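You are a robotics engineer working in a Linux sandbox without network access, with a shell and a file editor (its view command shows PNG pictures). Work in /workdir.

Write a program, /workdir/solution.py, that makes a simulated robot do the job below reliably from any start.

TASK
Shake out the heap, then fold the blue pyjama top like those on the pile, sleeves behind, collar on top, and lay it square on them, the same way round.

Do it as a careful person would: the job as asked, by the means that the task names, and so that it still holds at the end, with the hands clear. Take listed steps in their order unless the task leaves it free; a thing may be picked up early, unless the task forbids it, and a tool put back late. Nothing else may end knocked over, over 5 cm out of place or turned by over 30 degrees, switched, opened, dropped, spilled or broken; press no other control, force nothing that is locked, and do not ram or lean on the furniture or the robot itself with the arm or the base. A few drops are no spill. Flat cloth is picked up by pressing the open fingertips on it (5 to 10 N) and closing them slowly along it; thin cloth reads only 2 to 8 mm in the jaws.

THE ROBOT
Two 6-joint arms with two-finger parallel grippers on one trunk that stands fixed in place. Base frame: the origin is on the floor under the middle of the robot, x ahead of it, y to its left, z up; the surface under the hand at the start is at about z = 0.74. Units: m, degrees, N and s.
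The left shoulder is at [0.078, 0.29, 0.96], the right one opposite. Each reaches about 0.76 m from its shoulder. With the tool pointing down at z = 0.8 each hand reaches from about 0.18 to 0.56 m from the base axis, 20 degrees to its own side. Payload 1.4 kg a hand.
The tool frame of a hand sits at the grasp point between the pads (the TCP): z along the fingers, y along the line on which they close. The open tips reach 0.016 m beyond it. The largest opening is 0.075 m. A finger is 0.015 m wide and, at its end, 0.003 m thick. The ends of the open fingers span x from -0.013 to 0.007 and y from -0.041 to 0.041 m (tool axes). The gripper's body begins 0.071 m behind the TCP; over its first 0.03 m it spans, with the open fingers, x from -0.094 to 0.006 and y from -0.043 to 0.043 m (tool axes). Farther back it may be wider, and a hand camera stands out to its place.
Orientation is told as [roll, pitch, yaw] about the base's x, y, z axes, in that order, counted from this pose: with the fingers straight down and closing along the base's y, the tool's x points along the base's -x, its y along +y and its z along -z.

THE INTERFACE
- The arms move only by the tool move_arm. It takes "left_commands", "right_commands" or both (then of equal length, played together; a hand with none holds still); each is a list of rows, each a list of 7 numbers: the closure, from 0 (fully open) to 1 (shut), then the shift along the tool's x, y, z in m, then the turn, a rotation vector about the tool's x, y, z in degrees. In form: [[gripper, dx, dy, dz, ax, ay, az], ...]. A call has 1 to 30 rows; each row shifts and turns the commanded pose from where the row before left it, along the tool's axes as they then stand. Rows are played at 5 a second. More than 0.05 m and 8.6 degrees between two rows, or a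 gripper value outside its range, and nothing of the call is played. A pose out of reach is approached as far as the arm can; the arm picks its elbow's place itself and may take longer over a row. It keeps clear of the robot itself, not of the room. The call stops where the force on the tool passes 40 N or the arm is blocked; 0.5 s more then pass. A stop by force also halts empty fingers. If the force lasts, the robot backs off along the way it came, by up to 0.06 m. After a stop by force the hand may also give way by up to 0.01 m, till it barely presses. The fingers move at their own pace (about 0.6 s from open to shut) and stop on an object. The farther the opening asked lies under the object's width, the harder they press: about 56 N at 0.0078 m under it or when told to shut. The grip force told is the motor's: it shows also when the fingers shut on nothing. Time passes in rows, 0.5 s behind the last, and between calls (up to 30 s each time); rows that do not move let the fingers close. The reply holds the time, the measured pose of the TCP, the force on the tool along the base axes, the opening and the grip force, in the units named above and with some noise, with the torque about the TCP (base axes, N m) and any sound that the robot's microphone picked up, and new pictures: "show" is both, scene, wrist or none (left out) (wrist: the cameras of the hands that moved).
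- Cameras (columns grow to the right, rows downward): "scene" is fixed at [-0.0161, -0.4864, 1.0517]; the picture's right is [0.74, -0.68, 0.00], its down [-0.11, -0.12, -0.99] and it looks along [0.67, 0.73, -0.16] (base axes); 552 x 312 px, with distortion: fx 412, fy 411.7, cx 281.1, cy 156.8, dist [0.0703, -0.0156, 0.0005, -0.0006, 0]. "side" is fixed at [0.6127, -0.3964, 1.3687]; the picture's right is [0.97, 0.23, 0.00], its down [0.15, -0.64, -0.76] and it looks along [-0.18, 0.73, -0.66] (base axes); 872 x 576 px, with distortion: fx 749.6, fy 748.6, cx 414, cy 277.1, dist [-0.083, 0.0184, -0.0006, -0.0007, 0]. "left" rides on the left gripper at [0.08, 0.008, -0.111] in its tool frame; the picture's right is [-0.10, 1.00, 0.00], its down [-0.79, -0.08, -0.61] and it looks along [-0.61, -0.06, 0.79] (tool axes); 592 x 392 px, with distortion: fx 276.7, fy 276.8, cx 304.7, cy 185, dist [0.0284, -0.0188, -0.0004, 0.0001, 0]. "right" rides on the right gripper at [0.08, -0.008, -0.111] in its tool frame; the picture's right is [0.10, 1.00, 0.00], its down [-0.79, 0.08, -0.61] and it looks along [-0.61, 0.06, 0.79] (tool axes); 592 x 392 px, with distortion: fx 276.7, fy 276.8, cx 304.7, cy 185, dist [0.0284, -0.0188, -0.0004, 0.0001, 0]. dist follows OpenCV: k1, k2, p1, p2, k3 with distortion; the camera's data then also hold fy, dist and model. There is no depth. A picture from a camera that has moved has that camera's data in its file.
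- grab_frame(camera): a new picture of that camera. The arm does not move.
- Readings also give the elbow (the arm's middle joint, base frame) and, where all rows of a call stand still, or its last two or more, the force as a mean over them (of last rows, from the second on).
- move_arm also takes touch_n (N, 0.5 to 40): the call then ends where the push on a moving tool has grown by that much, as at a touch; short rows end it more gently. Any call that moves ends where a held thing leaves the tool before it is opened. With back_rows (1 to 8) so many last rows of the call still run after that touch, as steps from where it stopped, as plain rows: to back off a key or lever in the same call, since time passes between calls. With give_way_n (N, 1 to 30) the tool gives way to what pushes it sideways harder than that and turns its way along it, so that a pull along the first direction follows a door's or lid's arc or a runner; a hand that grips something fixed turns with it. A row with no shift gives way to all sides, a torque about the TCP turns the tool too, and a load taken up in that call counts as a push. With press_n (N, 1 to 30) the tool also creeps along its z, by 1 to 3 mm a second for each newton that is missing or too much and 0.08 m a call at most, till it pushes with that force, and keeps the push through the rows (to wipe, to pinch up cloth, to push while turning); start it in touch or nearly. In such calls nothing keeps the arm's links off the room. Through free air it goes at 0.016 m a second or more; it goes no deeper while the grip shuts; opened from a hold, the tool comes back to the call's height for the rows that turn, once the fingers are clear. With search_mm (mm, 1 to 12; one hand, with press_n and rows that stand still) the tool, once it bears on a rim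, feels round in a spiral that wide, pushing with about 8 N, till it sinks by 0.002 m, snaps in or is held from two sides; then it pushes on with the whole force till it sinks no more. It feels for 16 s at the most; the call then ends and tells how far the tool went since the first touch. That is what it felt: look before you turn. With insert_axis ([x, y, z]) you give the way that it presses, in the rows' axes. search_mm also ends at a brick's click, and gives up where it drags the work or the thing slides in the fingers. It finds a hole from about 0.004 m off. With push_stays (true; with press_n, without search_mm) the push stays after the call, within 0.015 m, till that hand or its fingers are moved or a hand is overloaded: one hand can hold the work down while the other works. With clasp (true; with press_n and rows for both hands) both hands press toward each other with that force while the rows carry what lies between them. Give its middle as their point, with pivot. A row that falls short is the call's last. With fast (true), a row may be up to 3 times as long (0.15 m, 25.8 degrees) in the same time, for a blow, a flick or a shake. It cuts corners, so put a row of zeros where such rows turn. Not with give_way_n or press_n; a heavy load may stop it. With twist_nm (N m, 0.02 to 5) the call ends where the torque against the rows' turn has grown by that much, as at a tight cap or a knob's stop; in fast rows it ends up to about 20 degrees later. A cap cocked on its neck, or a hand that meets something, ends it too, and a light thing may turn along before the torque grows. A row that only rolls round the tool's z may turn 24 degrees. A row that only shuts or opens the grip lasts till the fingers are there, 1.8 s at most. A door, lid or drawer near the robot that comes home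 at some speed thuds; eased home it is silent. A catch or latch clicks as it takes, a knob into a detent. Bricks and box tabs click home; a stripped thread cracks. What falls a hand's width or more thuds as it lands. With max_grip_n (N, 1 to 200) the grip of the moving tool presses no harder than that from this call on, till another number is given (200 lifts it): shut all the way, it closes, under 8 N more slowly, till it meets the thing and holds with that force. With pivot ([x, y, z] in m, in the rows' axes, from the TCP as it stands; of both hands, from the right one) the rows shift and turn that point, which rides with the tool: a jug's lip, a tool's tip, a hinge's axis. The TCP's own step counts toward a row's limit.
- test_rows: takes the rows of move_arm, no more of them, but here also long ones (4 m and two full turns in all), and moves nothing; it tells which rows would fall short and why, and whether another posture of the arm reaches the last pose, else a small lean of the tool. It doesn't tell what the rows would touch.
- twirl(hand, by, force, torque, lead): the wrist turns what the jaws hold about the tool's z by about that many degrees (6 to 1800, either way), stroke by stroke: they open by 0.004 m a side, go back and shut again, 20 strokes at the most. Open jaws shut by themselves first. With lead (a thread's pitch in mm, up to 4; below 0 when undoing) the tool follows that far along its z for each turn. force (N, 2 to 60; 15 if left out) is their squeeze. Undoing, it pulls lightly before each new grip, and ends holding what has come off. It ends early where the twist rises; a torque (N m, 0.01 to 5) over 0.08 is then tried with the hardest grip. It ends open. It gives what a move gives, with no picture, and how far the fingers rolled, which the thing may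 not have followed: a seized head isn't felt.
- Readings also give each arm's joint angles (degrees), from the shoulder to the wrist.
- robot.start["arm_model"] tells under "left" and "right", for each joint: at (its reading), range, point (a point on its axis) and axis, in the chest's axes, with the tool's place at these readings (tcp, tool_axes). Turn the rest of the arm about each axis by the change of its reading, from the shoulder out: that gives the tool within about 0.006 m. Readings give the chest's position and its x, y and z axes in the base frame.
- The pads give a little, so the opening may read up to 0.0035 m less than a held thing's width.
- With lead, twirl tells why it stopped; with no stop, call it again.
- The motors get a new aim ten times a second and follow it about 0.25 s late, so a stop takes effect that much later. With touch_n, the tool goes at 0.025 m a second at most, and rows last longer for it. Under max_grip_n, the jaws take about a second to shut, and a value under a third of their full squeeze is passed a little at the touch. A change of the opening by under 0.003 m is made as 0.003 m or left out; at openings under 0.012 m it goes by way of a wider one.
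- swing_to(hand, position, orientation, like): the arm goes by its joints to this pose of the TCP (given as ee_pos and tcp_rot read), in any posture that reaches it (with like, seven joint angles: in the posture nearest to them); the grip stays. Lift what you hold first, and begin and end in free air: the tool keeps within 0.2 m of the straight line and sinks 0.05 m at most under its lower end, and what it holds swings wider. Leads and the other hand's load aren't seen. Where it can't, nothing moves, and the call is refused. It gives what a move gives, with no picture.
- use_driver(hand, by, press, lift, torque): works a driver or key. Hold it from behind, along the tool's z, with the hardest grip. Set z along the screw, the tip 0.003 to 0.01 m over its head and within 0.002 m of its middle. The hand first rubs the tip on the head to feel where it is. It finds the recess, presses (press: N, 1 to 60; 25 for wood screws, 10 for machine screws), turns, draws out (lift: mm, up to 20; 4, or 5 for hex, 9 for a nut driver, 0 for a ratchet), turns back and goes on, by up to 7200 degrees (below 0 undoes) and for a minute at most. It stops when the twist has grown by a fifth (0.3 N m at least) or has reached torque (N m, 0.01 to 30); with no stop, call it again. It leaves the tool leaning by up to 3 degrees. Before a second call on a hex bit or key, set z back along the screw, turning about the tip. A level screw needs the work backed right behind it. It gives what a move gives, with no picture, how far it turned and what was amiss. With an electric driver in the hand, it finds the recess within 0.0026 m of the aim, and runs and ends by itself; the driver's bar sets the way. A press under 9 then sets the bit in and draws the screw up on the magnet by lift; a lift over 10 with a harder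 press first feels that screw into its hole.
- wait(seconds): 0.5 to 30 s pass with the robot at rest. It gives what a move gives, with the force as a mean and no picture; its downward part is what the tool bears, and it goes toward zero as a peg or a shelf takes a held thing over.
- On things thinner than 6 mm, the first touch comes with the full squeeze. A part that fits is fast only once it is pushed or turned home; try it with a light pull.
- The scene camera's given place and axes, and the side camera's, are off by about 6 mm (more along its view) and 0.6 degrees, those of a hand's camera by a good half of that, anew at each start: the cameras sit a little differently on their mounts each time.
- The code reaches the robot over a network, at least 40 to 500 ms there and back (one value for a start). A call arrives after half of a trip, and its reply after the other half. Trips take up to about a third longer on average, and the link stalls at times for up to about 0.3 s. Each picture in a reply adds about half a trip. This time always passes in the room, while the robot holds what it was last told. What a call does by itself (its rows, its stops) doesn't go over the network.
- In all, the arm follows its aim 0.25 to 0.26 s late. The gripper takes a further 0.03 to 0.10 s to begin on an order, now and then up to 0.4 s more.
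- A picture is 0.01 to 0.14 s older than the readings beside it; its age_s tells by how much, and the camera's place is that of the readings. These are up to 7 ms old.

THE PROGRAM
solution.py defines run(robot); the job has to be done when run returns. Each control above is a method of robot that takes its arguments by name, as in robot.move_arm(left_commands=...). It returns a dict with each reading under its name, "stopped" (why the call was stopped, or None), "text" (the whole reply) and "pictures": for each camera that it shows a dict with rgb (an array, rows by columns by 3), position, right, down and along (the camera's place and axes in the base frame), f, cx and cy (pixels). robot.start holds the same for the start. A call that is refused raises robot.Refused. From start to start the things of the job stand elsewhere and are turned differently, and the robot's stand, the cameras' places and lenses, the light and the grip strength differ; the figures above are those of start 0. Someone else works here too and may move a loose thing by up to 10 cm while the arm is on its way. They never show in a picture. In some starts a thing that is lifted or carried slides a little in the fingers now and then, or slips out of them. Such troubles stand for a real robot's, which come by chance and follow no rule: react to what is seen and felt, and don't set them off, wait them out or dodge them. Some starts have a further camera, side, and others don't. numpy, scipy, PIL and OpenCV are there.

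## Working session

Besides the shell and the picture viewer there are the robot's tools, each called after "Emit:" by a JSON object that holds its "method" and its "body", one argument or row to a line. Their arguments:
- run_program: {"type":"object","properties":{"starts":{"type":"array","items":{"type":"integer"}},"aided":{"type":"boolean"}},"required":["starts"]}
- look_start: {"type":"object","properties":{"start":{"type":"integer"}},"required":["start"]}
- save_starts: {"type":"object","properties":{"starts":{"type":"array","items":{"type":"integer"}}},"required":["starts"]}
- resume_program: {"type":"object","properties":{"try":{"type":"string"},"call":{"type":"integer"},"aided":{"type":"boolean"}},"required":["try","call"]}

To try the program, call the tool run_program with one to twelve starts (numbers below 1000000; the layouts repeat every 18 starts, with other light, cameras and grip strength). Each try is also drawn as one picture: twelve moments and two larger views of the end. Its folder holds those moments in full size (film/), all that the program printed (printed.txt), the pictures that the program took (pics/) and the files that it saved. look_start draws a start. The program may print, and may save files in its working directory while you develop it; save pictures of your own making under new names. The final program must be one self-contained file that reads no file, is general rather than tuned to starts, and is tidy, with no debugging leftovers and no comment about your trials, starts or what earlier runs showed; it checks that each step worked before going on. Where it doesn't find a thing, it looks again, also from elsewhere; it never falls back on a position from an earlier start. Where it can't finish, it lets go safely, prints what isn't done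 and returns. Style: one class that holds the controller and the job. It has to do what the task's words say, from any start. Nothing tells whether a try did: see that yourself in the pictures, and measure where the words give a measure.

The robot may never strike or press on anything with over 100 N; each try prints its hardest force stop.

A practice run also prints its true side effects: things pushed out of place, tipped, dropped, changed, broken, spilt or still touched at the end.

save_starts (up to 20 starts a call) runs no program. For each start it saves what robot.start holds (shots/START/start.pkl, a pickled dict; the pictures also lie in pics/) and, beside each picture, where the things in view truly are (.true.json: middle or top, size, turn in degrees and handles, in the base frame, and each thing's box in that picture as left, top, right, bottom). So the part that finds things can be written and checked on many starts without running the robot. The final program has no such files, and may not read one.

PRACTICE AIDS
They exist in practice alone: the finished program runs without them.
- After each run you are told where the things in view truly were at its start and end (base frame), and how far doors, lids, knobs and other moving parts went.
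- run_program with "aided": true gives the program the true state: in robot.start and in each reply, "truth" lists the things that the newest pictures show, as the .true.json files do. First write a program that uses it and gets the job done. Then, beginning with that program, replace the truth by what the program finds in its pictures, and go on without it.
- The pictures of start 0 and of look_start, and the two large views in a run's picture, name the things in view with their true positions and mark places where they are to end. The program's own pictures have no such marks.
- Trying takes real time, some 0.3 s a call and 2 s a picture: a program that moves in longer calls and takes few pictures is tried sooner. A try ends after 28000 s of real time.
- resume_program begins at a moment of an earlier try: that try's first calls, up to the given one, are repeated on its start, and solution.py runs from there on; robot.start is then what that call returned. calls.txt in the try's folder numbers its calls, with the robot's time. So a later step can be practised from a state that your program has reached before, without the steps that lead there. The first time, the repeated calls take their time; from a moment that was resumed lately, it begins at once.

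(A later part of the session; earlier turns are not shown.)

View /workdir/tmp/c.png

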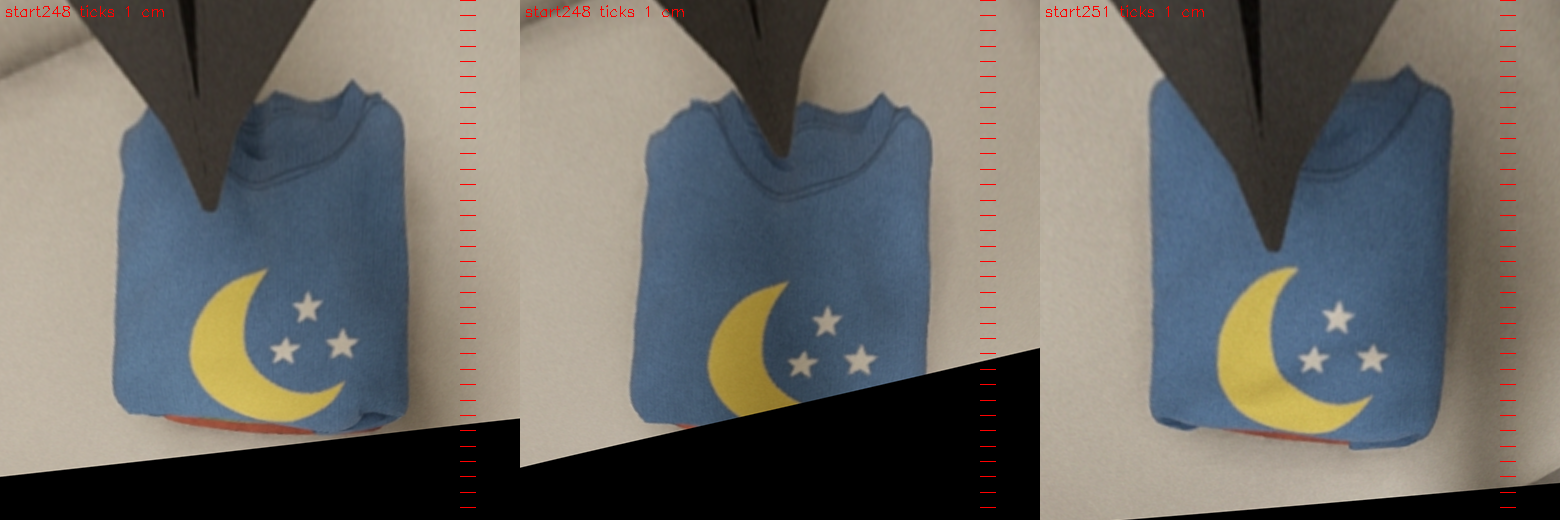

